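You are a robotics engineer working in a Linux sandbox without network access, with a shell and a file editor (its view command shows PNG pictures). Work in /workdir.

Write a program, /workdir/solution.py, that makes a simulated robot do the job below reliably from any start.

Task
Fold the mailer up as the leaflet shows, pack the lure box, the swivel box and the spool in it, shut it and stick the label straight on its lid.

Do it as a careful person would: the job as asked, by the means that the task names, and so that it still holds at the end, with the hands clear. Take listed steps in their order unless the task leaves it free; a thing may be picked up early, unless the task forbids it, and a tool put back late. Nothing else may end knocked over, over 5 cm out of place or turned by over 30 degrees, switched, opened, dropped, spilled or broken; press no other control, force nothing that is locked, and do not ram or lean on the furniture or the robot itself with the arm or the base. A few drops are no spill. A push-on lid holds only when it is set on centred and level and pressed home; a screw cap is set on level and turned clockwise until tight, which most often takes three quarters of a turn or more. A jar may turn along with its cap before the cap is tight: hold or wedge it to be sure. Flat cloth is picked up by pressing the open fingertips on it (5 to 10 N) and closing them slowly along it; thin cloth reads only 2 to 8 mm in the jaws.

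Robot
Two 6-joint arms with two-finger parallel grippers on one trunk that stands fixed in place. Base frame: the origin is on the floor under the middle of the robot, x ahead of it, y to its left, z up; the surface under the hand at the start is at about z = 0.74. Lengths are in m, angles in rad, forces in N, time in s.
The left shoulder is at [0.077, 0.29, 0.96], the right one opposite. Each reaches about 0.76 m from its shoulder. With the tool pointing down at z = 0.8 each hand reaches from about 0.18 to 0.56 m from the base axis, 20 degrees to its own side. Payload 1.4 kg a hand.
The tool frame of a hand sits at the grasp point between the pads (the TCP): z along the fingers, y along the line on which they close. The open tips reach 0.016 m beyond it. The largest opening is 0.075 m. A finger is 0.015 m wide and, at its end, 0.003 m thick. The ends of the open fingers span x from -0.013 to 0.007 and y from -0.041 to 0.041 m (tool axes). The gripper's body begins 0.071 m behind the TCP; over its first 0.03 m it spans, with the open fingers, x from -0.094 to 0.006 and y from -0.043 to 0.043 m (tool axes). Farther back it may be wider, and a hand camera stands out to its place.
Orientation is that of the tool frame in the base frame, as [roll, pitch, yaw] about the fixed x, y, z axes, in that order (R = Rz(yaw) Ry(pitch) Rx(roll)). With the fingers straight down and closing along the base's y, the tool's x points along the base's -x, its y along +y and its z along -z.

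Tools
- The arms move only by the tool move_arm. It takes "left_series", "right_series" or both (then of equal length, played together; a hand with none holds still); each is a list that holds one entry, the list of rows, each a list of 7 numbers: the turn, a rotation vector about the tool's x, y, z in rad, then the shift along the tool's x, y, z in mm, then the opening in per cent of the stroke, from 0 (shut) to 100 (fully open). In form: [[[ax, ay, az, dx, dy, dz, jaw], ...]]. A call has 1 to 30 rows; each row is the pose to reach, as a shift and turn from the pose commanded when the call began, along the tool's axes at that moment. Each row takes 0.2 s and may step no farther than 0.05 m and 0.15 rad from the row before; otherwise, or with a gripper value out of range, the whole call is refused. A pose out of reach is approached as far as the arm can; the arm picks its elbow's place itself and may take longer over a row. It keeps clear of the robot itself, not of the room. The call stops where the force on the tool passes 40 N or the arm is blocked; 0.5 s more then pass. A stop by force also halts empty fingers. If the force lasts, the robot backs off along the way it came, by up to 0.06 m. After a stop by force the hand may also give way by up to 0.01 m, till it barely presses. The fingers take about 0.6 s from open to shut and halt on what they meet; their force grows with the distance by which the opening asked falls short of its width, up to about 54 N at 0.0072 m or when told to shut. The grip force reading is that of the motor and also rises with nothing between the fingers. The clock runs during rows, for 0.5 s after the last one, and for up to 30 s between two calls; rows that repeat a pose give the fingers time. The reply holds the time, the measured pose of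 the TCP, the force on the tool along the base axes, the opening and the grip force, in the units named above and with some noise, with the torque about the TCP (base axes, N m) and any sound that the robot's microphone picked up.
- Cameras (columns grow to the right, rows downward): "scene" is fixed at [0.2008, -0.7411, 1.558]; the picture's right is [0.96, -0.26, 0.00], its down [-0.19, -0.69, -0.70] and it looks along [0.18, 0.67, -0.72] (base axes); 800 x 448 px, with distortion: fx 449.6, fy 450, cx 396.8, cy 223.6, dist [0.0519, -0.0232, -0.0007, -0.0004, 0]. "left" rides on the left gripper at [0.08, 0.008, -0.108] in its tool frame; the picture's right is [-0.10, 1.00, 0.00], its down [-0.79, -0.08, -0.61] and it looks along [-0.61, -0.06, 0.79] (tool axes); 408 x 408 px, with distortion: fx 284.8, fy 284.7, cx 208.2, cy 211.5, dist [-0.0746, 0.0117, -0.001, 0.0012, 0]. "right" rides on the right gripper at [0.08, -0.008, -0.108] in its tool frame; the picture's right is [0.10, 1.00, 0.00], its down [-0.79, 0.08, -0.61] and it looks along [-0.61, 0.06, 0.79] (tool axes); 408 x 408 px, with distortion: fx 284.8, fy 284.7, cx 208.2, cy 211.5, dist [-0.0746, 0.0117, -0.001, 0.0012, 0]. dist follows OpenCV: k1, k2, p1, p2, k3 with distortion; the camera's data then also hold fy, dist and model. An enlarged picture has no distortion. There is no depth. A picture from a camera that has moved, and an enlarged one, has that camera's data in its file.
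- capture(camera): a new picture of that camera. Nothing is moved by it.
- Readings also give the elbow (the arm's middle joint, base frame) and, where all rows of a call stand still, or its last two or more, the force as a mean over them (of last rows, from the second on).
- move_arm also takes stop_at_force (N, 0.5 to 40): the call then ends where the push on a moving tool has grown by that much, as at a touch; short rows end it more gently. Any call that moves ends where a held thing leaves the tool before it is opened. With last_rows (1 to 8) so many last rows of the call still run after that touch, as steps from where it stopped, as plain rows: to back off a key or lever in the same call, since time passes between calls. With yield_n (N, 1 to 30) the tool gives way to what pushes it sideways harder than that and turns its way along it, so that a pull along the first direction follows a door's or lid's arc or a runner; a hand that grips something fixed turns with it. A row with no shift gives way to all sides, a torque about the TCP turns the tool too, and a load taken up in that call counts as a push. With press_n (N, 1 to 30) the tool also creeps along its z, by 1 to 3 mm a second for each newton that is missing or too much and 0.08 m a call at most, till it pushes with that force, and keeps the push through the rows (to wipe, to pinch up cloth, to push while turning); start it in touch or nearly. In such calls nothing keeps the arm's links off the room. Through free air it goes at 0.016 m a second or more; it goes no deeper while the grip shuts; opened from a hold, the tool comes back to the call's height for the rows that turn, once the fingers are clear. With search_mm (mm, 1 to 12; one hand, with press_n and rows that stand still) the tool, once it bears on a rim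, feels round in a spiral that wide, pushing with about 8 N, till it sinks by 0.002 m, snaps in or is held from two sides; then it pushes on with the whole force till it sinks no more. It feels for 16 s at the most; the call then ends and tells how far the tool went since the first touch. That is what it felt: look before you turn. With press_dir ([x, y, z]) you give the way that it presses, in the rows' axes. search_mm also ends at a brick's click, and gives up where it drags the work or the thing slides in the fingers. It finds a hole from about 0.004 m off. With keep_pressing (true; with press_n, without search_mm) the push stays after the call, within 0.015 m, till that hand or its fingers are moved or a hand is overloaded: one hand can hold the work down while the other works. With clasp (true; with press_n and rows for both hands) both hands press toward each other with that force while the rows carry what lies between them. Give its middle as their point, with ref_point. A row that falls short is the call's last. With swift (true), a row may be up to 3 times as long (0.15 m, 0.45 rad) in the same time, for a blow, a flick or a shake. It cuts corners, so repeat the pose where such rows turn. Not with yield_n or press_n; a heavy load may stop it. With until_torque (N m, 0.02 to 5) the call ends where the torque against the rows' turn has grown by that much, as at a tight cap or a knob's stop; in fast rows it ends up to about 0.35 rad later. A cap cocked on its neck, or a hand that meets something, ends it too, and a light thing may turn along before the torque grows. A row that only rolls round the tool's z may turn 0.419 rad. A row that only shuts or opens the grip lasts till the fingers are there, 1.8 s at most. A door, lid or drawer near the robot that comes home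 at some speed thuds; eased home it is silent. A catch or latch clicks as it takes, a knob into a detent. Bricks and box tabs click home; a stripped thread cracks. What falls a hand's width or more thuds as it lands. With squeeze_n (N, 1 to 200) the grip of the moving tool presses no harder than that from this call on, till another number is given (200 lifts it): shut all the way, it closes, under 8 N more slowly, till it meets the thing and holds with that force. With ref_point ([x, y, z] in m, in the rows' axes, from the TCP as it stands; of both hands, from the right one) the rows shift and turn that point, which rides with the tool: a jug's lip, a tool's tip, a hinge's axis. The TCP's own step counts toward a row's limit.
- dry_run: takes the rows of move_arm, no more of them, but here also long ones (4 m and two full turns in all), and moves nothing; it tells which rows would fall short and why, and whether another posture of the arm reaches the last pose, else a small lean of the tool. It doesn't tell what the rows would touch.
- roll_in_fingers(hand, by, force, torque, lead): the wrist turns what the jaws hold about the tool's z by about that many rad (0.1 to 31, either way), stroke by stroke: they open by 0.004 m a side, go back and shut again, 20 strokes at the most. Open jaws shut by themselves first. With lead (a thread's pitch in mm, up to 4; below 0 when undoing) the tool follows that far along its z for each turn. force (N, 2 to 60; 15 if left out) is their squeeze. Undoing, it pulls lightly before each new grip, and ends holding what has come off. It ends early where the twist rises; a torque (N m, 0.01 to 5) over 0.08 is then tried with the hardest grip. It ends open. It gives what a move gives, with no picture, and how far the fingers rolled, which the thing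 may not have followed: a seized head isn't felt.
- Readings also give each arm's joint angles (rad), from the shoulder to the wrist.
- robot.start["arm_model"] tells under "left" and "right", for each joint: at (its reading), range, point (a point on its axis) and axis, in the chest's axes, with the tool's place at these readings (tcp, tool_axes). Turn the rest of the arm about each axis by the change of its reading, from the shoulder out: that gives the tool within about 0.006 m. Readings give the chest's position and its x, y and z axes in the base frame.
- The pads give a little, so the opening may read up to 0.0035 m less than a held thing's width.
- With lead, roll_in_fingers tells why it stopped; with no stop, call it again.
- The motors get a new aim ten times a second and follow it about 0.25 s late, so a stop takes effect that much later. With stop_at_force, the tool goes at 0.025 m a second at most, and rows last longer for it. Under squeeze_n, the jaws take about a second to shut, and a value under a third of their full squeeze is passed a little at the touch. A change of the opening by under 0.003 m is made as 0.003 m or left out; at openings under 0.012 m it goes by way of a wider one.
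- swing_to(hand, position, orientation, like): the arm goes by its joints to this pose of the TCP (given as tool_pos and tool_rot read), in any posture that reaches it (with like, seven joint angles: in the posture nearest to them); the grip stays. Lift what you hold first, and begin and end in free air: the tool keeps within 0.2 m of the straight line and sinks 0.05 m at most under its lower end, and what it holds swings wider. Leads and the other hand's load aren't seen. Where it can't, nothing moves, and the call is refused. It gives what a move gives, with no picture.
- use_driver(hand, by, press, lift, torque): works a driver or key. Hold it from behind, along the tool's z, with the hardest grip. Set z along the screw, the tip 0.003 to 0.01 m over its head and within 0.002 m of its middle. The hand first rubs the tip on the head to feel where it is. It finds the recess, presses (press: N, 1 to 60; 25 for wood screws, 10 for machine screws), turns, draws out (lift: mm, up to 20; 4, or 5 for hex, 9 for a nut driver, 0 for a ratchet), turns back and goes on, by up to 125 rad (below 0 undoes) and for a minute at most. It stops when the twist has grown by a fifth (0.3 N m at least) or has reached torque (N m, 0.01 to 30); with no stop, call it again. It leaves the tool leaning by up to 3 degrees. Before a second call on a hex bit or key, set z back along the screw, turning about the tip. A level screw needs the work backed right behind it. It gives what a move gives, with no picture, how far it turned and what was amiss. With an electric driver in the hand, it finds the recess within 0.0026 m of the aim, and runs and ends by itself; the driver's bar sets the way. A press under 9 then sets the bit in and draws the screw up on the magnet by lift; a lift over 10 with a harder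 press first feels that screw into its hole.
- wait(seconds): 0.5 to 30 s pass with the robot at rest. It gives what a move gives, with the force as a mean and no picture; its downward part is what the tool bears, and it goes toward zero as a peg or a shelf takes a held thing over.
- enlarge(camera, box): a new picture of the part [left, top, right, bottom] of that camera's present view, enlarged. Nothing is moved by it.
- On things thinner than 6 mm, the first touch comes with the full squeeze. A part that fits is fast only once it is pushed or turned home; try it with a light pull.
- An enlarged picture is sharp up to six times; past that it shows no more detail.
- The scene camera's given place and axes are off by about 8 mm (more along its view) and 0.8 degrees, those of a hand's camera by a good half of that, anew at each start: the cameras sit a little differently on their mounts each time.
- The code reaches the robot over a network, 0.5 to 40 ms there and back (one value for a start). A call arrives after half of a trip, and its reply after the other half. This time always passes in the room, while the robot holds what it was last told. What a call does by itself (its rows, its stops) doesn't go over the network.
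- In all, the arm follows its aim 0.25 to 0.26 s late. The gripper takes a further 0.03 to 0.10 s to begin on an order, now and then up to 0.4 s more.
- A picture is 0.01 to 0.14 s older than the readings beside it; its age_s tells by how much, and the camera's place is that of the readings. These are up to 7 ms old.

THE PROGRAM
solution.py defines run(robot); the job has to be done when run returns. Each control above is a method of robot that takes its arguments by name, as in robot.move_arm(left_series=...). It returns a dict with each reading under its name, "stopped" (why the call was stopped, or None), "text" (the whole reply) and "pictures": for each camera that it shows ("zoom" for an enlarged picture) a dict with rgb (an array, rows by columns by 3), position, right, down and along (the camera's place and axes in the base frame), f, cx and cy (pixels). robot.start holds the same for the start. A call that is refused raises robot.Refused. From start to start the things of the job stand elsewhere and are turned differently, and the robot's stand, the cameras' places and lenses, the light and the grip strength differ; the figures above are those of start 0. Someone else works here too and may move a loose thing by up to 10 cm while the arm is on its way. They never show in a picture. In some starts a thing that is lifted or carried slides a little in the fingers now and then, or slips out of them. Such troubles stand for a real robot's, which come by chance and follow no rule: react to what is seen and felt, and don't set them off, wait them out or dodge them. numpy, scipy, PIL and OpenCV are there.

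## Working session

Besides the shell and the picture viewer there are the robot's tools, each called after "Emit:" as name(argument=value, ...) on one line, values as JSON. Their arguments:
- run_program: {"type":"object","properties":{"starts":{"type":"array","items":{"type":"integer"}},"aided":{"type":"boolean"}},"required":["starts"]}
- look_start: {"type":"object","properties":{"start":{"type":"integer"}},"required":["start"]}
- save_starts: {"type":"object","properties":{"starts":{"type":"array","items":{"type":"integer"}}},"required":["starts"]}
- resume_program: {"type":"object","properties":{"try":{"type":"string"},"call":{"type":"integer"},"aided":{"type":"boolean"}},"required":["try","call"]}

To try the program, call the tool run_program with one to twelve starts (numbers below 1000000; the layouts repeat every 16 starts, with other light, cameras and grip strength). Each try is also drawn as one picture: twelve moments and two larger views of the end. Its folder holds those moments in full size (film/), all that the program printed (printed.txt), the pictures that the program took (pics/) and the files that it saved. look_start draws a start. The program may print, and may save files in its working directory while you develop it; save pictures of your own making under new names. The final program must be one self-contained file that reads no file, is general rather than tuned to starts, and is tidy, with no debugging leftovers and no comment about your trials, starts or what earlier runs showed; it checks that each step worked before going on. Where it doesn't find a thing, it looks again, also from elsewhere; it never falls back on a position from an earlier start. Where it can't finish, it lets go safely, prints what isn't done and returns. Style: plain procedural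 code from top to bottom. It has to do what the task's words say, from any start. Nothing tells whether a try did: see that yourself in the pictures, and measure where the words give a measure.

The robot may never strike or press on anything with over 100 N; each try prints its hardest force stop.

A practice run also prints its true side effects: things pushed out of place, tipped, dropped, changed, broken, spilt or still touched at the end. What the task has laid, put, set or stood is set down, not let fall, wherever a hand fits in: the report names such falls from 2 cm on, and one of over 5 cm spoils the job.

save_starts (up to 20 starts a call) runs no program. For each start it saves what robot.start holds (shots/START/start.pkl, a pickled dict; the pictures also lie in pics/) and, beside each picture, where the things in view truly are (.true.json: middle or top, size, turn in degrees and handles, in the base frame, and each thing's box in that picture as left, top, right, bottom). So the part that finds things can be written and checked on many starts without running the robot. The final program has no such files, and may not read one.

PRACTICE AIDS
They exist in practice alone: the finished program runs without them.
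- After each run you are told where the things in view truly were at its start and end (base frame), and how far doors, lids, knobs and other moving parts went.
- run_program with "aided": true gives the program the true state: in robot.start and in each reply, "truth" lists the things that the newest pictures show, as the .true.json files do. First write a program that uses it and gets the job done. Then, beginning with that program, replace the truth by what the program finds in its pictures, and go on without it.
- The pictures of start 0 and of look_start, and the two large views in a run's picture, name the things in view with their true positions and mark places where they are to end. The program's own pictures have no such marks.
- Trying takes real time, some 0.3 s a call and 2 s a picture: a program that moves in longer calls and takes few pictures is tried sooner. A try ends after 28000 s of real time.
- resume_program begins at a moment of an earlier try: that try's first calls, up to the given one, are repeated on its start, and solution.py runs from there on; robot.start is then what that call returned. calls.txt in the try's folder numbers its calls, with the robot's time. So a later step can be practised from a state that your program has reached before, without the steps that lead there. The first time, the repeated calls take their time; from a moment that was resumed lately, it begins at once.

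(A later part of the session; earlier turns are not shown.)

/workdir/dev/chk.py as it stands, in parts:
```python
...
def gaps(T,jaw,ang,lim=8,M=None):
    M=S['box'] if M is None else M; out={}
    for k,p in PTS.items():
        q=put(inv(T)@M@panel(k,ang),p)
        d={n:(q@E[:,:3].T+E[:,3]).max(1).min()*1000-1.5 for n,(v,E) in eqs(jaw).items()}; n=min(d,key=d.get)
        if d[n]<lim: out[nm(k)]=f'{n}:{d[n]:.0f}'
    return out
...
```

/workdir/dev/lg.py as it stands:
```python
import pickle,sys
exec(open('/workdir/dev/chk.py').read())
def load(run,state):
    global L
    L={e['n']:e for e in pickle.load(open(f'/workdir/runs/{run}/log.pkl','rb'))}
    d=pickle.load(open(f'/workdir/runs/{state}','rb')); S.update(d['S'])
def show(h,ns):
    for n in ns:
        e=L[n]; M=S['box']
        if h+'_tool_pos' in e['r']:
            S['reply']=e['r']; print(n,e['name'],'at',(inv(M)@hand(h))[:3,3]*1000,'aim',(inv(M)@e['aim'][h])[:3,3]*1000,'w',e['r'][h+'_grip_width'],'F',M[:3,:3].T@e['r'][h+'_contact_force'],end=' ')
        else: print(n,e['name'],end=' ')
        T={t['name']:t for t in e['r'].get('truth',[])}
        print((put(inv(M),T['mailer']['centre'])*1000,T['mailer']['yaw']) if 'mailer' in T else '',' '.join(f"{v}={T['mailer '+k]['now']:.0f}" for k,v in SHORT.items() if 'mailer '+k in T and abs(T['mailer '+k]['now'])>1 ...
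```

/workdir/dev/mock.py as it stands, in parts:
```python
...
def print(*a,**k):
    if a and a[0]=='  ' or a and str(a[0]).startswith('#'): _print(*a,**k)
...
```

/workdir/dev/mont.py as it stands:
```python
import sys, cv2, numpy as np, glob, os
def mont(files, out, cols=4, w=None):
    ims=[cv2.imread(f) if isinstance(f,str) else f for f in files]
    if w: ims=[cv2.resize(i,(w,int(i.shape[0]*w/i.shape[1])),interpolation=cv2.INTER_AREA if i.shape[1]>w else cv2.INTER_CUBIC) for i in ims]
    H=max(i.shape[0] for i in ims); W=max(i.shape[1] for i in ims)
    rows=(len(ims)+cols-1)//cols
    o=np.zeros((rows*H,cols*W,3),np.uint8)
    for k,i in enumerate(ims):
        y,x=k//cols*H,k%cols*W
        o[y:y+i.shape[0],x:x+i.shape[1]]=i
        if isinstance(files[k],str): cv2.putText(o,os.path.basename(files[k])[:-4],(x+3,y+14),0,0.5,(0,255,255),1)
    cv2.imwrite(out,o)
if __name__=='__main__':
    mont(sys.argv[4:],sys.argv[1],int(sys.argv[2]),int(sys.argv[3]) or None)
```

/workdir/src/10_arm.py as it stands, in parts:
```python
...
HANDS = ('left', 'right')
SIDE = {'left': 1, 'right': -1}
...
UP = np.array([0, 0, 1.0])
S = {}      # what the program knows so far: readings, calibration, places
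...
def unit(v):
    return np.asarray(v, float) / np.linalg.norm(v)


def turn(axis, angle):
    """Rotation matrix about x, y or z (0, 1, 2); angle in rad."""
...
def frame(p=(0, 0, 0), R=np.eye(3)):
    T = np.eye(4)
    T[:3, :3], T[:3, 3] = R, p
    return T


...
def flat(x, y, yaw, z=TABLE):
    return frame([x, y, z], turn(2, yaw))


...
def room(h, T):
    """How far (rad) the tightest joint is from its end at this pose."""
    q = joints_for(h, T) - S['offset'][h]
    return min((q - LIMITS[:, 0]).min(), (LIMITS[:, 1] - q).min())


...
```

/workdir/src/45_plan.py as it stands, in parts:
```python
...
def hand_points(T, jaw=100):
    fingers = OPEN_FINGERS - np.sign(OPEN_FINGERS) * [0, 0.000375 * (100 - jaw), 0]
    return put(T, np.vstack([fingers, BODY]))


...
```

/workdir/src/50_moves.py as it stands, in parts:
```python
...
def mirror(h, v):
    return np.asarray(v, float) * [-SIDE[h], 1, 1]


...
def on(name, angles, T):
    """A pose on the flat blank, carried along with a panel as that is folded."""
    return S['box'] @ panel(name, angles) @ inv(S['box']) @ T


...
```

Emit:
run_program(starts=[0,7,10], aided=true)

```text
start 0: the program ran to its end; ended at 528 s after 277 calls; force stops 0; side effects: none; picture: runs/068_start0/film.png
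truly, at the start (base frame, m): mailer middle [0.403, -0.021, 0.741], turned -100.0 degrees; lure box middle [0.64, 0.154, 0.748], turned 14.0 degrees; mailer inside top [0.407, -0.022, 0.743], turned -100.0 degrees; swivel box middle [0.357, 0.381, 0.748], turned -87.0 degrees; spool middle [0.608, 0.283, 0.748], turned -90.0 degrees; label middle [0.443, -0.424, 0.815], turned -69.0 degrees; mailer left front ear middle [0.34, 0.102, 0.741], turned to -0.0 degrees (shut 90.0, open 0.0); mailer right front ear middle [0.303, -0.116, 0.741], turned to -0.0 degrees (shut 90.0, open 0.0); mailer front wall middle [0.32, -0.007, 0.741], turned to -0.0 degrees (shut 90.0, open 0.0); mailer left outer wall middle [0.425, 0.107, 0.741], turned to -0.0 degrees (shut 90.0, open 0.0); mailer left wall top middle [0.432, 0.147, 0.741], turned to 0.0 degrees (shut 90.0, open 0.0); mailer left inner wall middle [0.438, 0.185, 0.741], turned to 0.0 degrees (shut 90.0, open 0.0); mailer right outer wall middle [0.381, -0.149, 0.741], turned to -0.0 degrees (shut 90.0, open 0.0); mailer right wall top middle [0.374, -0.188, 0.741], turned to 0.0 degrees (shut 90.0, open 0.0); mailer right inner wall middle [0.368, -0.227, 0.741], turned to 0.0 degrees (shut 90.0, open 0.0); mailer left back ear middle [0.503, 0.074, 0.741], turned to 0.0 degrees (shut 90.0, open 0.0)
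truly, at the end (base frame, m): mailer middle [0.391, 0.113, 0.768], turned -101.0 degrees; lure box middle [0.483, 0.423, 0.748], turned 16.0 degrees; swivel box middle [0.357, 0.381, 0.748], turned -87.0 degrees; spool middle [0.611, 0.388, 0.748], turned -135.0 degrees; label middle [0.443, -0.424, 0.815], turned -69.0 degrees; mailer left front ear middle [0.405, 0.202, 0.812], turned to 89.4 degrees (shut 90.0, open 0.0); mailer left wall top middle [0.448, 0.194, 0.829], turned to 88.2 degrees (shut 90.0, open 0.0); mailer left outer wall middle [0.429, 0.201, 0.798], turned to 89.6 degrees (shut 90.0, open 0.0); mailer left inner wall middle [0.428, 0.194, 0.799], turned to 91.3 degrees (shut 90.0, open 0.0); mailer front wall middle [0.371, 0.117, 0.824], turned to 89.8 degrees (shut 90.0, open 0.0); mailer left back ear middle [0.481, 0.188, 0.763], turned to 89.1 degrees (shut 90.0, open 0.0); mailer left lid wing middle [0.565, 0.19, 0.742], turned to 0.0 degrees (shut 90.0, open 0.0); mailer back wall middle [0.465, 0.099, 0.742], turned to 34.6 degrees (shut 90.0, open 0.0); mailer right wall top middle [0.413, 0.017, 0.829], turned to 84.2 degrees (shut 90.0, open 0.0); label feeder middle [0.49, -0.406, 0.777], turned -69.0 degrees; mailer right inner wall middle [0.395, 0.025, 0.8], turned to 95.2 degrees (shut 90.0, open 0.0)
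truly, parts that move: mailer left front ear turns from 90 (shut) to 0 (open) degrees: -0 at the start, -0 to 165.6 on the way, 89.4 at the end; mailer right front ear turns from 90 (shut) to 0 (open) degrees: -0 at the start, -0 to 167.6 on the way, 89.4 at the end; mailer front wall turns from 90 (shut) to 0 (open) degrees: -0 at the start, -0.1 to 90.2 on the way, 89.8 at the end; mailer left outer wall turns from 90 (shut) to 0 (open) degrees: -0 at the start, -0 to 89.9 on the way, 89.6 at the end; mailer left wall top turns from 90 (shut) to 0 (open) degrees: 0 at the start, 0 to 92.5 on the way, 88.2 at the end; mailer left inner wall turns from 90 (shut) to 0 (open) degrees: 0 at the start, 0 to 107.6 on the way, 91.3 at the end; mailer right outer wall turns from 90 (shut) to 0 (open) degrees: -0 at the start, -0 to 90 on the way, 89.6 at the end; mailer right wall top turns from 90 (shut) to 0 (open) degrees: 0 at the start, 0 to 90.2 on the way, 84.2 at the end
[116] look r 0.98 M(431,26,-98) err(-0,-2,0.7) 
  touch [0.8 1.3] [array([ 1.1, -2. ,  5.8]), array([-0.2, -0.5,  6.3])]
  [125] look r 0.99 M(431,29,-98) err(-1,-2,-0.0) 
  touch [0.7 1.2] [array([ 0.8, -2.2,  5.7]), array([-0.1, -0.7,  6.2])]
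  [134] look r 0.98 M(431,32,-99) err(-1,-2,0.3) 
  touch [0.6 1.3] [array([ 0.9, -1.7,  5.6]), array([-1. ,  0.4,  6.3])]
  [143] look r 0.99 M(432,35,-98) err(-1,-2,0.1) 
== ready 143 254
  bears [2.  2.7 1.6] [ 2.6 -0.4 -0.5]
  top [  0.8   0.1 -13.8]
  [155] look l 0.97 M(433,36,-98) err(-2,-1,0.0) B=1/1
  bears [1.4 4.4 1.7] [ 4.4 -0.6 -0.1]
  top [  0.5  -4.8 -14.5]
  [164] look l 0.99 M(435,38,-99) err(-1,-0,-0.0) B=33/31
== V 164 297
== P 173 316
  [175] look r 0.97 M(436,41,-99) err(2,-3,0.3) B=29/29
[180] back ear top: M(439,43,741,y-98,t0) F=81 B=24 rbe=125
[186] front ear top: M(441,44,741,y-98,t0) F=81 B=24 rfe=168 rbe=63
  [190] look r 0.97 M(437,40,-99) err(-0,-2,0.2) B=24/24 rbe=66/63 rfe=82/90
== H1 198 369
  [200] look l 0.99 M(436,39,-98) err(-2,-0,0.1) B=24/24
[205] back ear top: M(441,44,741,y-98,t0) F=81 B=26 lbe=129 rfe=90 rbe=63
[211] front ear top: M(445,41,741,y-100,t0) F=81 B=26 lfe=166 lbe=65 rfe=90 rbe=63
  [215] look l 0.99 M(439,36,-100) err(-3,0,0.1) B=26/26 lbe=64/65 lfe=75/91
== E2 216 406
[222] scooped: M(443,37,741,y-98,t0) F=89 B=26 lfe=91 lbe=65 lO=9 lT=6 lI=6 rfe=90 rbe=63
  ! 227 None ['heard: click']
[228] dragged: M(444,38,741,y-99,t0) F=89 B=26 lfe=89 lbe=89 lO=90 lT=89 lI=91 rfe=90 rbe=63
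True [ -3.2 -10.4 -14.4]
  [233] look l 0.90 M(439,32,-99) err(-2,-0,-0.7) B=26/26
  [243] look r 0.92 M(439,34,-99) err(-0,-1,0.6) B=25/26
== H2 243 458
[249] scooped: M(446,45,741,y-98,t0) F=90 B=26 lfe~=89 lbe=89 lO=90 lT=88 lI=91 rfe=90 rbe~=63 rO=9 rT=6 rI=5
  ! 254 None ['heard: click']
[255] dragged: M(446,43,741,y-98,t0) F=90 B=26 lfe~=89 lbe=89 lO=90 lT=88 lI=91 rfe=89 rbe=89 rO=90 rT=85 rI=95
True [ -4.8  -6.1 -11.5]
  [260] look r 0.96 M(444,39,-99) err(0,-4,0.4) B=25/26
[264] back top: M(446,43,742,y-98,t1) F=90 B~=26 lfe=89 lbe~=89 lO=90 lT=88 lI=91 rfe=89 rbe=89 rO=90 rT=84 rI=95
[ -1.6 -29.3  -8.6]
  [271] look r 0.22 M(459,102,-95) err(-1,-74,-6.0) B=128/35
  [273] look r 0.12 M(447,68,-53) err(-70,-24,-48.2) B=129/35
  [275] look r 0.22 M(452,103,-99) err(4,-66,-2.0) B=93/35
FAILED fold the mailer does not look as it should ['fold_up:1462', 'look:973']
[277] fail: M(391,113,768,y-101,t34) F=90 B=35 lfe=89 lbe=89 lO=90 lT=88 lI=91 rfe~=89 rbe~=89 rO~=90 rT=84 rI=95 rW~=47

start 7: the program ran to its end; ended at 150 s after 85 calls; force stops 0; side effects: none; picture: runs/068_start7/film.png
truly, at the start (base frame, m): mailer middle [0.538, -0.045, 0.741], turned 93.0 degrees; lure box middle [0.337, 0.262, 0.748], turned 108.0 degrees; mailer inside top [0.534, -0.045, 0.743], turned 93.0 degrees; swivel box middle [0.433, 0.248, 0.748], turned -110.0 degrees; spool middle [0.616, 0.317, 0.748], turned 53.0 degrees; label middle [0.435, -0.435, 0.815], turned -57.0 degrees; mailer right lid wing middle [0.368, 0.055, 0.741], turned to 0.0 degrees (shut 90.0, open 0.0); label feeder middle [0.477, -0.408, 0.777], turned -57.0 degrees; mailer right back ear middle [0.45, 0.062, 0.741], turned to 0.0 degrees (shut 90.0, open 0.0); mailer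 tuck flap middle [0.293, -0.057, 0.741], turned to -0.0 degrees (shut 90.0, open 0.0); mailer lid middle [0.371, -0.053, 0.741], turned to -0.0 degrees (shut 90.0, open 0.0); mailer right inner wall middle [0.528, 0.164, 0.741], turned to 0.0 degrees (shut 90.0, open 0.0); mailer right wall top middle [0.53, 0.125, 0.741], turned to 0.0 degrees (shut 90.0, open 0.0); mailer right outer wall middle [0.531, 0.085, 0.741], turned to -0.0 degrees (shut 90.0, open 0.0); mailer back wall middle [0.453, -0.049, 0.741], turned to -0.0 degrees (shut 90.0, open 0.0); mailer left lid wing middle [0.378, -0.161, 0.741], turned to 0.0 degrees (shut 90.0, open 0.0)
truly, at the end (base frame, m): mailer middle [0.529, 0.001, 0.742], turned 122.0 degrees; lure box middle [0.337, 0.262, 0.748], turned 108.0 degrees; mailer inside top [0.526, -0.001, 0.743], turned 122.0 degrees; swivel box middle [0.452, 0.311, 0.748], turned -178.0 degrees; spool middle [0.616, 0.317, 0.748], turned 53.0 degrees; label middle [0.435, -0.435, 0.815], turned -57.0 degrees; mailer right inner wall middle [0.417, 0.177, 0.742], turned to 0.0 degrees (shut 90.0, open 0.0); mailer right wall top middle [0.438, 0.144, 0.742], turned to 0.2 degrees (shut 90.0, open 0.0); mailer right outer wall middle [0.459, 0.111, 0.741], turned to -0.0 degrees (shut 90.0, open 0.0); mailer tuck flap middle [0.322, -0.13, 0.742], turned to 0.0 degrees (shut 90.0, open 0.0); mailer right back ear middle [0.4, 0.05, 0.742], turned to 0.0 degrees (shut 90.0, open 0.0); mailer right front ear middle [0.539, 0.138, 0.742], turned to 0.0 degrees (shut 90.0, open 0.0); mailer lid middle [0.388, -0.088, 0.742], turned to -0.0 degrees (shut 90.0, open 0.0); mailer right lid wing middle [0.332, 0.004, 0.742], turned to 0.0 degrees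 (shut 90.0, open 0.0); mailer left lid wing middle [0.448, -0.179, 0.742], turned to 0.0 degrees (shut 90.0, open 0.0); mailer back wall middle [0.458, -0.044, 0.742], turned to 0.0 degrees (shut 90.0, open 0.0)
truly, parts that move: mailer right lid wing turns from 90 (shut) to 0 (open) degrees: 0 at the start, 0 to 0 on the way, 0 at the end; mailer right back ear turns from 90 (shut) to 0 (open) degrees: 0 at the start, 0 to 0 on the way, 0 at the end; mailer tuck flap turns from 90 (shut) to 0 (open) degrees: -0 at the start, -0 to -0 on the way, 0 at the end; mailer lid turns from 90 (shut) to 0 (open) degrees: -0 at the start, -0 to -0 on the way, -0 at the end; mailer right inner wall turns from 90 (shut) to 0 (open) degrees: 0 at the start, 0 to 0 on the way, 0 at the end; mailer right wall top turns from 90 (shut) to 0 (open) degrees: 0 at the start, 0 to 0.2 on the way, 0.2 at the end; mailer right outer wall turns from 90 (shut) to 0 (open) degrees: -0 at the start, -0 to -0 on the way, -0 at the end; mailer back wall turns from 90 (shut) to 0 (open) degrees: -0 at the start, -0 to -0 on the way, 0 at the end
cal [1.4 0.7 0.4 0.3 0.8 0.5 0.4 0.4 0.4 0.5 0.3 0.4 0.4 0.7 0.5 0.8 0.6 0.5 0.4] [532.2 -34.5  93.9]
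== cal 51 83
goal [414. -10.] -100.0 0.21682448176527813 0.5320000000000011
  pick swivel box (34, 0, 0) felt 0.1855367104185479 width 0.0411
  ! 67 None ['right hand out of reach, approached as far as the arm can: row 9 (row 9: joint 4 at its end (1 is at the shoulder); short by 0.019 m and 0.07 rad)']
  [69] look r 1.00 M(530,-34,94) err(-0,-2,-0.3) 
== cleared 69 120
  touch [2.4 1.4] [array([1.4, 0.3, 7.4]), array([0.1, 1.3, 6.4])]
  [79] look r 0.12 M(451,1,-138) err(-60,40,-99.3) 
  [81] look r 0.13 M(460,10,-125) err(-37,50,-111.9) 
  [83] look r 0.15 M(462,14,-127) err(-34,50,-110.2) 
FAILED ready the mailer does not look as it should ['ready:1847', 'make_ready:1200', 'slide_to:1157', 'look:973']
[85] fail: M(529,1,742,y122,t0)

start 10: the program ran to its end; ended at 244 s after 140 calls; force stops 0; side effects: none; picture: runs/068_start10/film.png
truly, at the start (base frame, m): mailer middle [0.45, -0.128, 0.741], turned -91.0 degrees; lure box middle [0.391, 0.199, 0.748], turned -32.0 degrees; mailer inside top [0.454, -0.128, 0.743], turned -91.0 degrees; swivel box middle [0.563, 0.126, 0.748], turned -105.0 degrees; spool middle [0.643, 0.268, 0.748], turned 64.0 degrees; label middle [0.347, -0.492, 0.815], turned -93.0 degrees; mailer right front ear middle [0.366, -0.237, 0.741], turned to -0.0 degrees (shut 90.0, open 0.0); mailer front wall middle [0.367, -0.126, 0.741], turned to -0.0 degrees (shut 90.0, open 0.0); mailer right outer wall middle [0.448, -0.258, 0.741], turned to -0.0 degrees (shut 90.0, open 0.0); mailer right wall top middle [0.447, -0.298, 0.741], turned to 0.0 degrees (shut 90.0, open 0.0); mailer right inner wall middle [0.446, -0.336, 0.741], turned to 0.0 degrees (shut 90.0, open 0.0); mailer left front ear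 middle [0.37, -0.015, 0.741], turned to -0.0 degrees (shut 90.0, open 0.0); mailer right back ear middle [0.531, -0.24, 0.741], turned to 0.0 degrees (shut 90.0, open 0.0); mailer back wall middle [0.535, -0.129, 0.741], turned to -0.0 degrees (shut 90.0, open 0.0); mailer left outer wall middle [0.453, 0.002, 0.741], turned to -0.0 degrees (shut 90.0, open 0.0); mailer left inner wall middle [0.454, 0.081, 0.741], turned to 0.0 degrees (shut 90.0, open 0.0)
truly, at the end (base frame, m): mailer middle [0.466, -0.088, 0.741], turned -99.0 degrees; lure box middle [0.444, 0.249, 0.748], turned -43.0 degrees; mailer inside top [0.47, -0.089, 0.743], turned -99.0 degrees; swivel box middle [0.532, 0.328, 0.748], turned -176.0 degrees; spool middle [0.643, 0.268, 0.748], turned 64.0 degrees; label middle [0.347, -0.492, 0.815], turned -93.0 degrees; mailer left inner wall middle [0.497, 0.118, 0.742], turned to 0.1 degrees (shut 90.0, open 0.0); mailer right outer wall middle [0.447, -0.217, 0.741], turned to -0.0 degrees (shut 90.0, open 0.0); mailer right wall top middle [0.441, -0.256, 0.742], turned to 0.0 degrees (shut 90.0, open 0.0); mailer left wall top middle [0.491, 0.08, 0.742], turned to 0.1 degrees (shut 90.0, open 0.0); mailer right back ear middle [0.531, -0.21, 0.741], turned to -0.0 degrees (shut 90.0, open 0.0); mailer right inner wall middle [0.435, -0.295, 0.742], turned to -0.0 degrees (shut 90.0, open 0.0); mailer left front ear middle [0.401, 0.033, 0.742], turned to 0.0 degrees (shut 90.0, open 0.0); mailer right front ear middle [0.368, -0.186, 0.742], turned to 0.0 degrees (shut 90.0, open 0.0); mailer left outer wall middle [0.485, 0.04, 0.742], turned to 0.0 degrees (shut 90.0, open 0.0); mailer right lid wing middle [0.613, -0.22, 0.742], turned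 to 0.0 degrees (shut 90.0, open 0.0)
truly, parts that move: mailer right front ear turns from 90 (shut) to 0 (open) degrees: -0 at the start, -0 to -0 on the way, 0 at the end; mailer front wall turns from 90 (shut) to 0 (open) degrees: -0 at the start, -0 to 0.1 on the way, 0.1 at the end; mailer right outer wall turns from 90 (shut) to 0 (open) degrees: -0 at the start, -0 to -0 on the way, -0 at the end; mailer right wall top turns from 90 (shut) to 0 (open) degrees: 0 at the start, 0 to 0 on the way, 0 at the end; mailer right inner wall turns from 90 (shut) to 0 (open) degrees: 0 at the start, 0 to 0 on the way, -0 at the end; mailer left front ear turns from 90 (shut) to 0 (open) degrees: -0 at the start, -0 to -0 on the way, 0 at the end; mailer right back ear turns from 90 (shut) to 0 (open) degrees: 0 at the start, 0 to 0 on the way, -0 at the end; mailer back wall turns from 90 (shut) to 0 (open) degrees: -0 at the start, -0 to -0 on the way, 0 at the end
cal [1.3 0.9 0.3 0.4 0.9 0.4 0.8 0.5 1.  1.2 0.4 0.5 0.4 0.5 0.6 0.5 0.5 0.3 0.5] [ 446.8 -116.3  -89.3]
== cal 47 76
goal [457. -45.] -94.0 0.2658172757948714 0.4840000000000011
  pick lure box (22, 0, 0) felt -2.854233155935577 width 0.0
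  pick swivel box (34, 10, 0) felt 3.4098985947537166 width 0.043
  [75] look r 0.98 M(447,-114,-89) err(3,-0,-0.1) 
== cleared 75 131
  touch [0.4 2.3] [array([0.4, 0.2, 5.4]), array([-0.7,  0.5,  7.3])]
  [84] look r 0.98 M(453,-94,-92) err(2,2,-0.1) 
  touch [0.3 2.3] [array([-1.6, -0.9,  5.3]), array([-0.9,  0.7,  7.3])]
  [93] look r 0.98 M(456,-81,-95) err(2,-0,0.3) 
  touch [0.3 2.2] [array([-0.5, -1. ,  5.3]), array([-0.3, -0.5,  7.2])]
  [102] look r 0.98 M(458,-81,-95) err(1,-1,-0.1) 
  touch [0.4 2.2] [array([-0.9, -0.4,  5.4]), array([-0.1,  0. ,  7.2])]
  [111] look r 0.98 M(458,-80,-95) err(2,1,0.1) 
  touch [0.3 2.4] [array([-0.4,  0.3,  5.3]), array([-0.3,  0.3,  7.4])]
  [120] look r 0.98 M(459,-76,-96) err(1,1,0.5) 
  touch [0.1 2.4] [array([-0.8, -0.1,  5.1]), array([-1. , -0.1,  7.4])]
  [129] look r 0.98 M(460,-78,-96) err(2,1,-0.0) 
  touch [0.2 2.3] [array([ 0.4, -0.3,  5.2]), array([-0.3,  0.1,  7.3])]
  [138] look r 0.98 M(461,-75,-97) err(1,0,-0.4) 
FAILED ready the blank did not slide into place ['ready:1847', 'make_ready:1200', 'slide_to:1158', 'need:856']
[140] fail: M(466,-88,741,y-99,t0)
```

```bash
cd /workdir; ls runs/068_start0/pics | tail -22 | tr '\n' ' '; cat > /tmp/l.py <<'E'
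exec(open('/workdir/dev/lg.py').read())
load('068_start0','068_start0/state_H2.pkl'); show('right',range(260,266))
for n in range(261,266): print(L[n]['r']['text'][:0], L[n]['r']['right_joint angles'])
load('068_start10','068_start10/state_cleared.pkl')
for h in HANDS: show(h,range(77,83))
E
python3 /tmp/l.py; grep -n "raise_back_wall" -B3 -A3 dev/e2[0-9].py dev/e3[0-9].py | tail -30
```

```text
273_left.json 273_left.png 283_right.json 283_right.png 290_scene.json 290_scene.png 296_right.json 296_right.png 301_right.json 301_right.png 306_scene.json 306_scene.png 313_right.json 313_right.png 315_right.json 315_right.png 317_right.json 317_right.png 318_left.json 318_left.png 319_right.json 319_right.png 260 capture (array([-9.8,  5.1,  2. ]), -98.0) F=90 B=26 lfe=89 lbe=89 lO=90 lT=88 lI=91 rfe=89 rT=84 rI=95
261 move_arm at [174.8 153.  115.1] aim [171.1 154.4 120.6] w 0.0 F [0.8 0.4 2. ] (array([-9.8,  5.1,  2. ]), -98.0) F=90 B=26 lfe=89 lbe=89 lO=90 lT=88 lI=91 rfe=89 rI=95
262 move_arm at [120.3 172.3  33.6] aim [121.1 174.6  34.2] w 0.0 F [ 2.  -4.8  2.6] (array([-9.8,  5.1,  2. ]), -98.0) F=90 B=26 lfe=89 lbe=89 lO=90 lT=88 lI=91 rbe=89
263 move_arm at [ 50.1  12.7 104. ] aim [ 52.6  43.8 111.9] w 0.0 F [-1.   3.9 -2.6] (array([-9.8,  5.1,  2. ]), -98.0) F=90 lfe=89 lO=90 lT=88 lI=91 rfe=89 rbe=89 rO=90 rT=84 rI=95
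264 capture (array([-9.8,  5.1,  2. ]), -98.0) F=90 lfe=89 lO=90 lT=88 lI=91 rfe=89 rbe=89 rO=90 rT=84 rI=95
265 move_arm at [ 57.9  68.  112.5] aim [ 56.1  67.7 113.5] w 0.0 F [ 1.5 -4.4  2.1] (array([-9.8,  5.1,  2. ]), -98.0) F=90 lfe=89 lO=90 lT=88 lI=91 rbe=89 rO=90 rT=84 rI=95 rW=47
 [-0.021, 0.778, 0.0, 1.658, -0.079, 0.698, 0.693]
 [0.084, 1.075, 0.0, 1.506, -0.328, 0.756, 0.82]
 [0.297, 0.78, 0.0, 1.717, 0.051, 0.56, 0.579]
dev/e25.py-4-        roll_side('left'); print(press_side('left',8)); see('left',box=True); mark('R1')
dev/e25.py-5-        hand_over('left'); see('handed',box=True); mark('H2')
dev/e25.py-6-        roll_side('right'); B=see('right',box=True)['back']; mark('R2')
dev/e25.py:7:        raise_back_wall('right',B); see('up',box=True); mark('U')
dev/e25.py-8-        travel('right',aside('right')); print(press_side('right',17)); travel('right',aside('right')); release_front_wall('left'); see('free',box=True); print(press_side('left',17))
dev/e25.py-9-        for h in HANDS: travel(h,parked(h))
dev/e25.py-10-        see('done',box=True); snap('done'); mark('F')Traceback (most recent call last):
  File "/tmp/l.py", line 3, in <module>
    for n in range(261,266): print(L[n]['r']['text'][:0], L[n]['r']['right_joint angles'])
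                                                          ~~~~~~~~~^^^^^^^^^^^^^^^^^^^^^^
KeyError: 'right_joint angles'
```

```bash
cd /workdir && for r in 068_start0 068_start7 068_start10; do ls -l --time-style=full-iso runs/$r/state_*.pkl runs/$r/log.pkl runs/$r/film.png | awk '{print substr($7,1,8),$9}' | sort | tr '\n' ' '; echo; done; for r in runs/067*; do ls -l --time-style=full-iso $r/log.pkl | awk '{print substr($7,1,8)}'; done | tr '\n' ' '; python3 dev/mont.py v/a.png 3 600 runs/068_start0/look260.jpg runs/068_start0/pics/306_scene.png runs/068_start0/look271.jpg
```

```text
00:00:00 runs/068_start0/film.png 00:36:02 runs/068_start0/state_cal.pkl 00:37:16 runs/068_start0/state_cleared.pkl 00:39:43 runs/068_start0/state_ready.pkl 00:40:56 runs/068_start0/state_V.pkl 00:41:32 runs/068_start0/state_P.pkl 00:43:36 runs/068_start0/state_H1.pkl 00:44:54 runs/068_start0/state_E2.pkl 00:46:56 runs/068_start0/state_H2.pkl 00:49:34 runs/068_start0/log.pkl 
00:00:00 runs/068_start7/film.png 00:35:54 runs/068_start7/state_cal.pkl 00:36:37 runs/068_start7/state_cleared.pkl 00:37:21 runs/068_start7/log.pkl 
00:00:00 runs/068_start10/film.png 00:35:48 runs/068_start10/state_cal.pkl 00:36:53 runs/068_start10/state_cleared.pkl 00:39:22 runs/068_start10/log.pkl 
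00:17:05 00:17:09 00:16:57 00:17:26 00:17:49 00:17:40 00:16:55 
```

View /workdir/v/a.png

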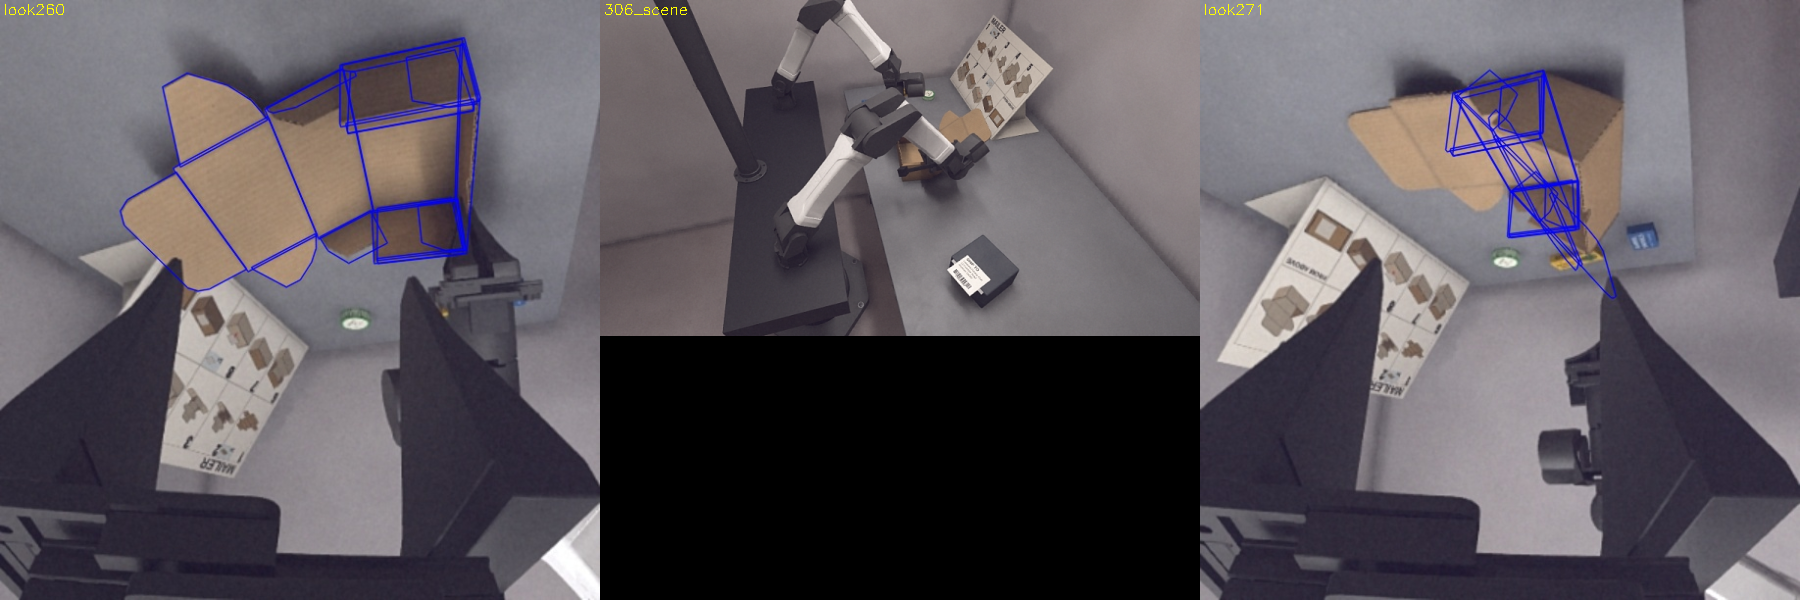

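```bash
cd /workdir && cat > /tmp/l.py <<'E'
exec(open('/workdir/dev/lg.py').read())
load('068_start10','068_start10/state_cleared.pkl')
for h in HANDS: show(h,range(78,82))
load('068_start7','068_start7/state_cleared.pkl')
for h in HANDS: show(h,range(72,77))
def pose(h,angle,yaw,dip,roll,x,radius,off):
    yaw, dip, roll = np.radians([yaw, dip, roll])
    z = mirror(h, [-np.cos(dip) * np.cos(yaw), np.cos(dip) * np.sin(yaw), -np.sin(dip)])
    across = -SIDE[h] * unit(np.cross(UP, z))
    R = np.c_[across, np.cross(z, across), z] @ turn(2, -SIDE[h] * roll)
    return on('back', {'back': angle}, S['box'] @ frame(mirror(h, [x, 47.5 + radius, off]) / 1000, R))
S['offset']={h:np.zeros(6) for h in HANDS}
ST=[flat(x,y,np.radians(a)) for x,y,a in ((.426,-.08,-98),(.451,.095,-90),(.414,.044,-100),(.47,.057,-90),(.457,-.045,-94))]
S['box']=np.eye(4)
for B,x,r,off in ((22,60,180,-14),(40,60,178,-12),(55,60,170,-9),(65,60,150,-8),(75,60,125,-7)):
    out=[]
    ang={'back':B,'front':90,('back ear',1):90,('outer',1):90,('top',1):83,('inner',1):97}
    for yaw,dip,roll in product(range(-30,41,10),range(-10,41,10),range(-30,121,30)):
        T=pose('right',B,yaw,dip,roll,x,r,off); rm=min(np.degrees(room('right',M@T)) for M in ST)
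        if rm<4 or hand_points(T,0)[:,2].min()<0.012: continue
        g={k:float(v.split(':')[1]) for k,v in gaps(T,0,ang,15).items()}
        out.append((min(rm,min(list(g.values())+[15])*2+14),round(rm),yaw,dip,roll,g))
    print(B); [print('  ',o[1:]) for o in sorted(out,key=lambda o:-o[0])[:4]]
E
python3 /tmp/l.py | cut -c1-170
```

```text
78 move_arm at [-148.1  -64.6   -1. ] aim [-147.5  -64.    -5. ] w 0.0 F [-0.5 -0.7  7.4] (array([14.3,  2.7,  1. ]), -91.0) 
79 move_arm at [-198.1  -25.8    3.8] aim [-204.8  -26.8    0.4] w 0.0 F [ 4.   3.5 -1.4] (array([-9.6,  8. ,  2. ]), -95.0) 
80 move_arm at [-218.7  -42.4    1.4] aim [-219.9  -39.5    1.4] w 0.0 F [ 2.1  3.2 -1.4] (array([-5.6, 11. ,  2. ]), -94.0) 
81 move_arm at [-215.   -34.9   64.3] aim [-219.9  -39.5   61.4] w 0.0 F [ 0.2 -0.5 -2.4] (array([-5.6, 11. ,  2. ]), -94.0) 
78 move_arm at [147.3  64.    1.6] aim [147.5  64.   -5. ] w 0.0 F [ 1.  -0.3  5.9] (array([14.3,  2.7,  1. ]), -91.0) 
79 move_arm at [71.5 51.1  4.1] aim [67.5 48.6  2.3] w 0.0 F [ 1.1 -5.3  0.7] (array([-9.6,  8. ,  2. ]), -95.0) 
80 move_arm at [86.  63.6  5. ] aim [82.7 61.3  3.3] w 0.0 F [ 1.1 -5.7  1.3] (array([-5.6, 11. ,  2. ]), -94.0) 
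81 move_arm at [85.1 69.5 68.5] aim [82.7 61.3 63.3] w 0.0 F [ 0.5 -1.2 -2.5] (array([-5.6, 11. ,  2. ]), -94.0) 
72 move_arm at [146.4 -63.4   1.6] aim [147.5 -64.   -5. ] w 0.0 F [1.8 1.9 5.5] (array([-11.3,  -7.4,   1. ]), 93.0) 
73 move_arm at [ 93.7 210.3   6.2] aim [ 80.3 226.    2.4] w 0.0 F [-2.  -1.5 -0.5] (array([26.7,  3.9,  1. ]), 118.0) 
74 move_arm at [ 80.4 220.1   5.4] aim [ 80.3 226.    2.4] w 0.0 F [4.5 1.  3.1] (array([41.8,  5.8,  2. ]), 123.0) 
75 move_arm at [ 94.1 236.2   3.5] aim [ 94.1 240.2   3.4] w 0.0 F [-3.2 -2.4 -1.3] (array([35.3, -1.8,  1. ]), 122.0) 
76 move_arm at [ 90.7 235.2  66.2] aim [ 94.1 240.2  63.4] w 0.0 F [ 0.7  0.8 -1.9] (array([35.3, -1.8,  2. ]), 122.0) 
72 move_arm at [-147.    66.     0.7] aim [-147.5   64.    -5. ] w 0.0 F [-0.8  1.6  6.8] (array([-11.3,  -7.4,   1. ]), 93.0) 
73 move_arm at [-34.6 -38.8   4.2] aim [-13.6 -40.5   1.4] w 0.0 F [-3.   6.5  1.7] (array([26.7,  3.9,  1. ]), 118.0) 
74 move_arm at [-14.3 -43.8   3.9] aim [-13.6 -40.5   1.4] w 0.0 F [-2.2  6.   1.2] (array([41.8,  5.8,  2. ]), 123.0) 
75 move_arm at [-24.5 -56.    5.6] aim [-27.4 -54.7   2.4] w 0.0 F [-2.   7.5  2.8] (array([35.3, -1.8,  1. ]), 122.0) 
76 move_arm at [-24.6 -58.4  65.5] aim [-27.4 -54.7  62.4] w 0.0 F [-0.3  0.2 -1.8] (array([35.3, -1.8,  2. ]), 122.0) 
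22
   (22, 30, 40, -30, {'lid': -3.0, 'tuck': -4.0, 'back_ear+1': 6.0, 'outer+1': 14.0, 'wing+1': 2.0})
   (21, 30, 40, 0, {'lid': -3.0, 'tuck': -4.0, 'back_ear+1': 1.0, 'outer+1': 10.0, 'top+1': 13.0, 'wing+1': -1.0})
   (25, 30, 40, 30, {'lid': -3.0, 'tuck': -4.0, 'wing+1': -0.0})
   (22, 40, 40, 30, {'lid': -4.0, 'tuck': -4.0, 'wing+1': -3.0})
40
   (20, 10, 20, 0, {'lid': 2.0, 'tuck': -1.0, 'wing+1': 8.0})
   (13, 10, 20, 30, {'lid': 3.0, 'tuck': -2.0, 'wing+1': 5.0})
   (22, 20, 20, 0, {'lid': -2.0, 'tuck': -1.0, 'outer+1': 14.0, 'top+1': 14.0, 'wing+1': 2.0})
   (9, 0, 40, 0, {'lid': 6.0, 'tuck': -3.0, 'wing+1': 12.0})
55
   (12, 10, 10, 0, {'lid': -1.0, 'tuck': 0.0, 'wing+1': -0.0})
   (11, 0, 10, 0, {'lid': -1.0, 'tuck': 1.0, 'wing+1': 4.0})
   (10, 0, 10, 30, {'lid': 0.0, 'tuck': -1.0, 'wing+1': 5.0})
   (10, 0, 10, 60, {'lid': 1.0, 'tuck': -2.0, 'wing+1': 4.0})
65
   (54, -30, 40, -30, {'lid': -3.0, 'tuck': -2.0, 'wing+1': -1.0})
   (54, -20, 40, -30, {'lid': -3.0, 'tuck': -2.0, 'wing+1': -1.0})
   (7, -10, 0, 0, {'lid': 2.0, 'tuck': 2.0, 'wing+1': -2.0})
   (28, -30, 20, -30, {'lid': -4.0, 'tuck': -4.0, 'wing+1': -4.0})
75
   (32, -10, 40, -30, {'lid': -3.0, 'tuck': 12.0, 'wing+1': -2.0})
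   (8, -10, 0, 90, {'lid': 1.0, 'wing+1': 0.0})
   (32, -30, 10, 0, {'lid': -4.0, 'tuck': -4.0, 'wing+1': -4.0})
   (50, -30, 30, -30, {'lid': -4.0, 'tuck': 11.0, 'wing+1': -4.0})
```

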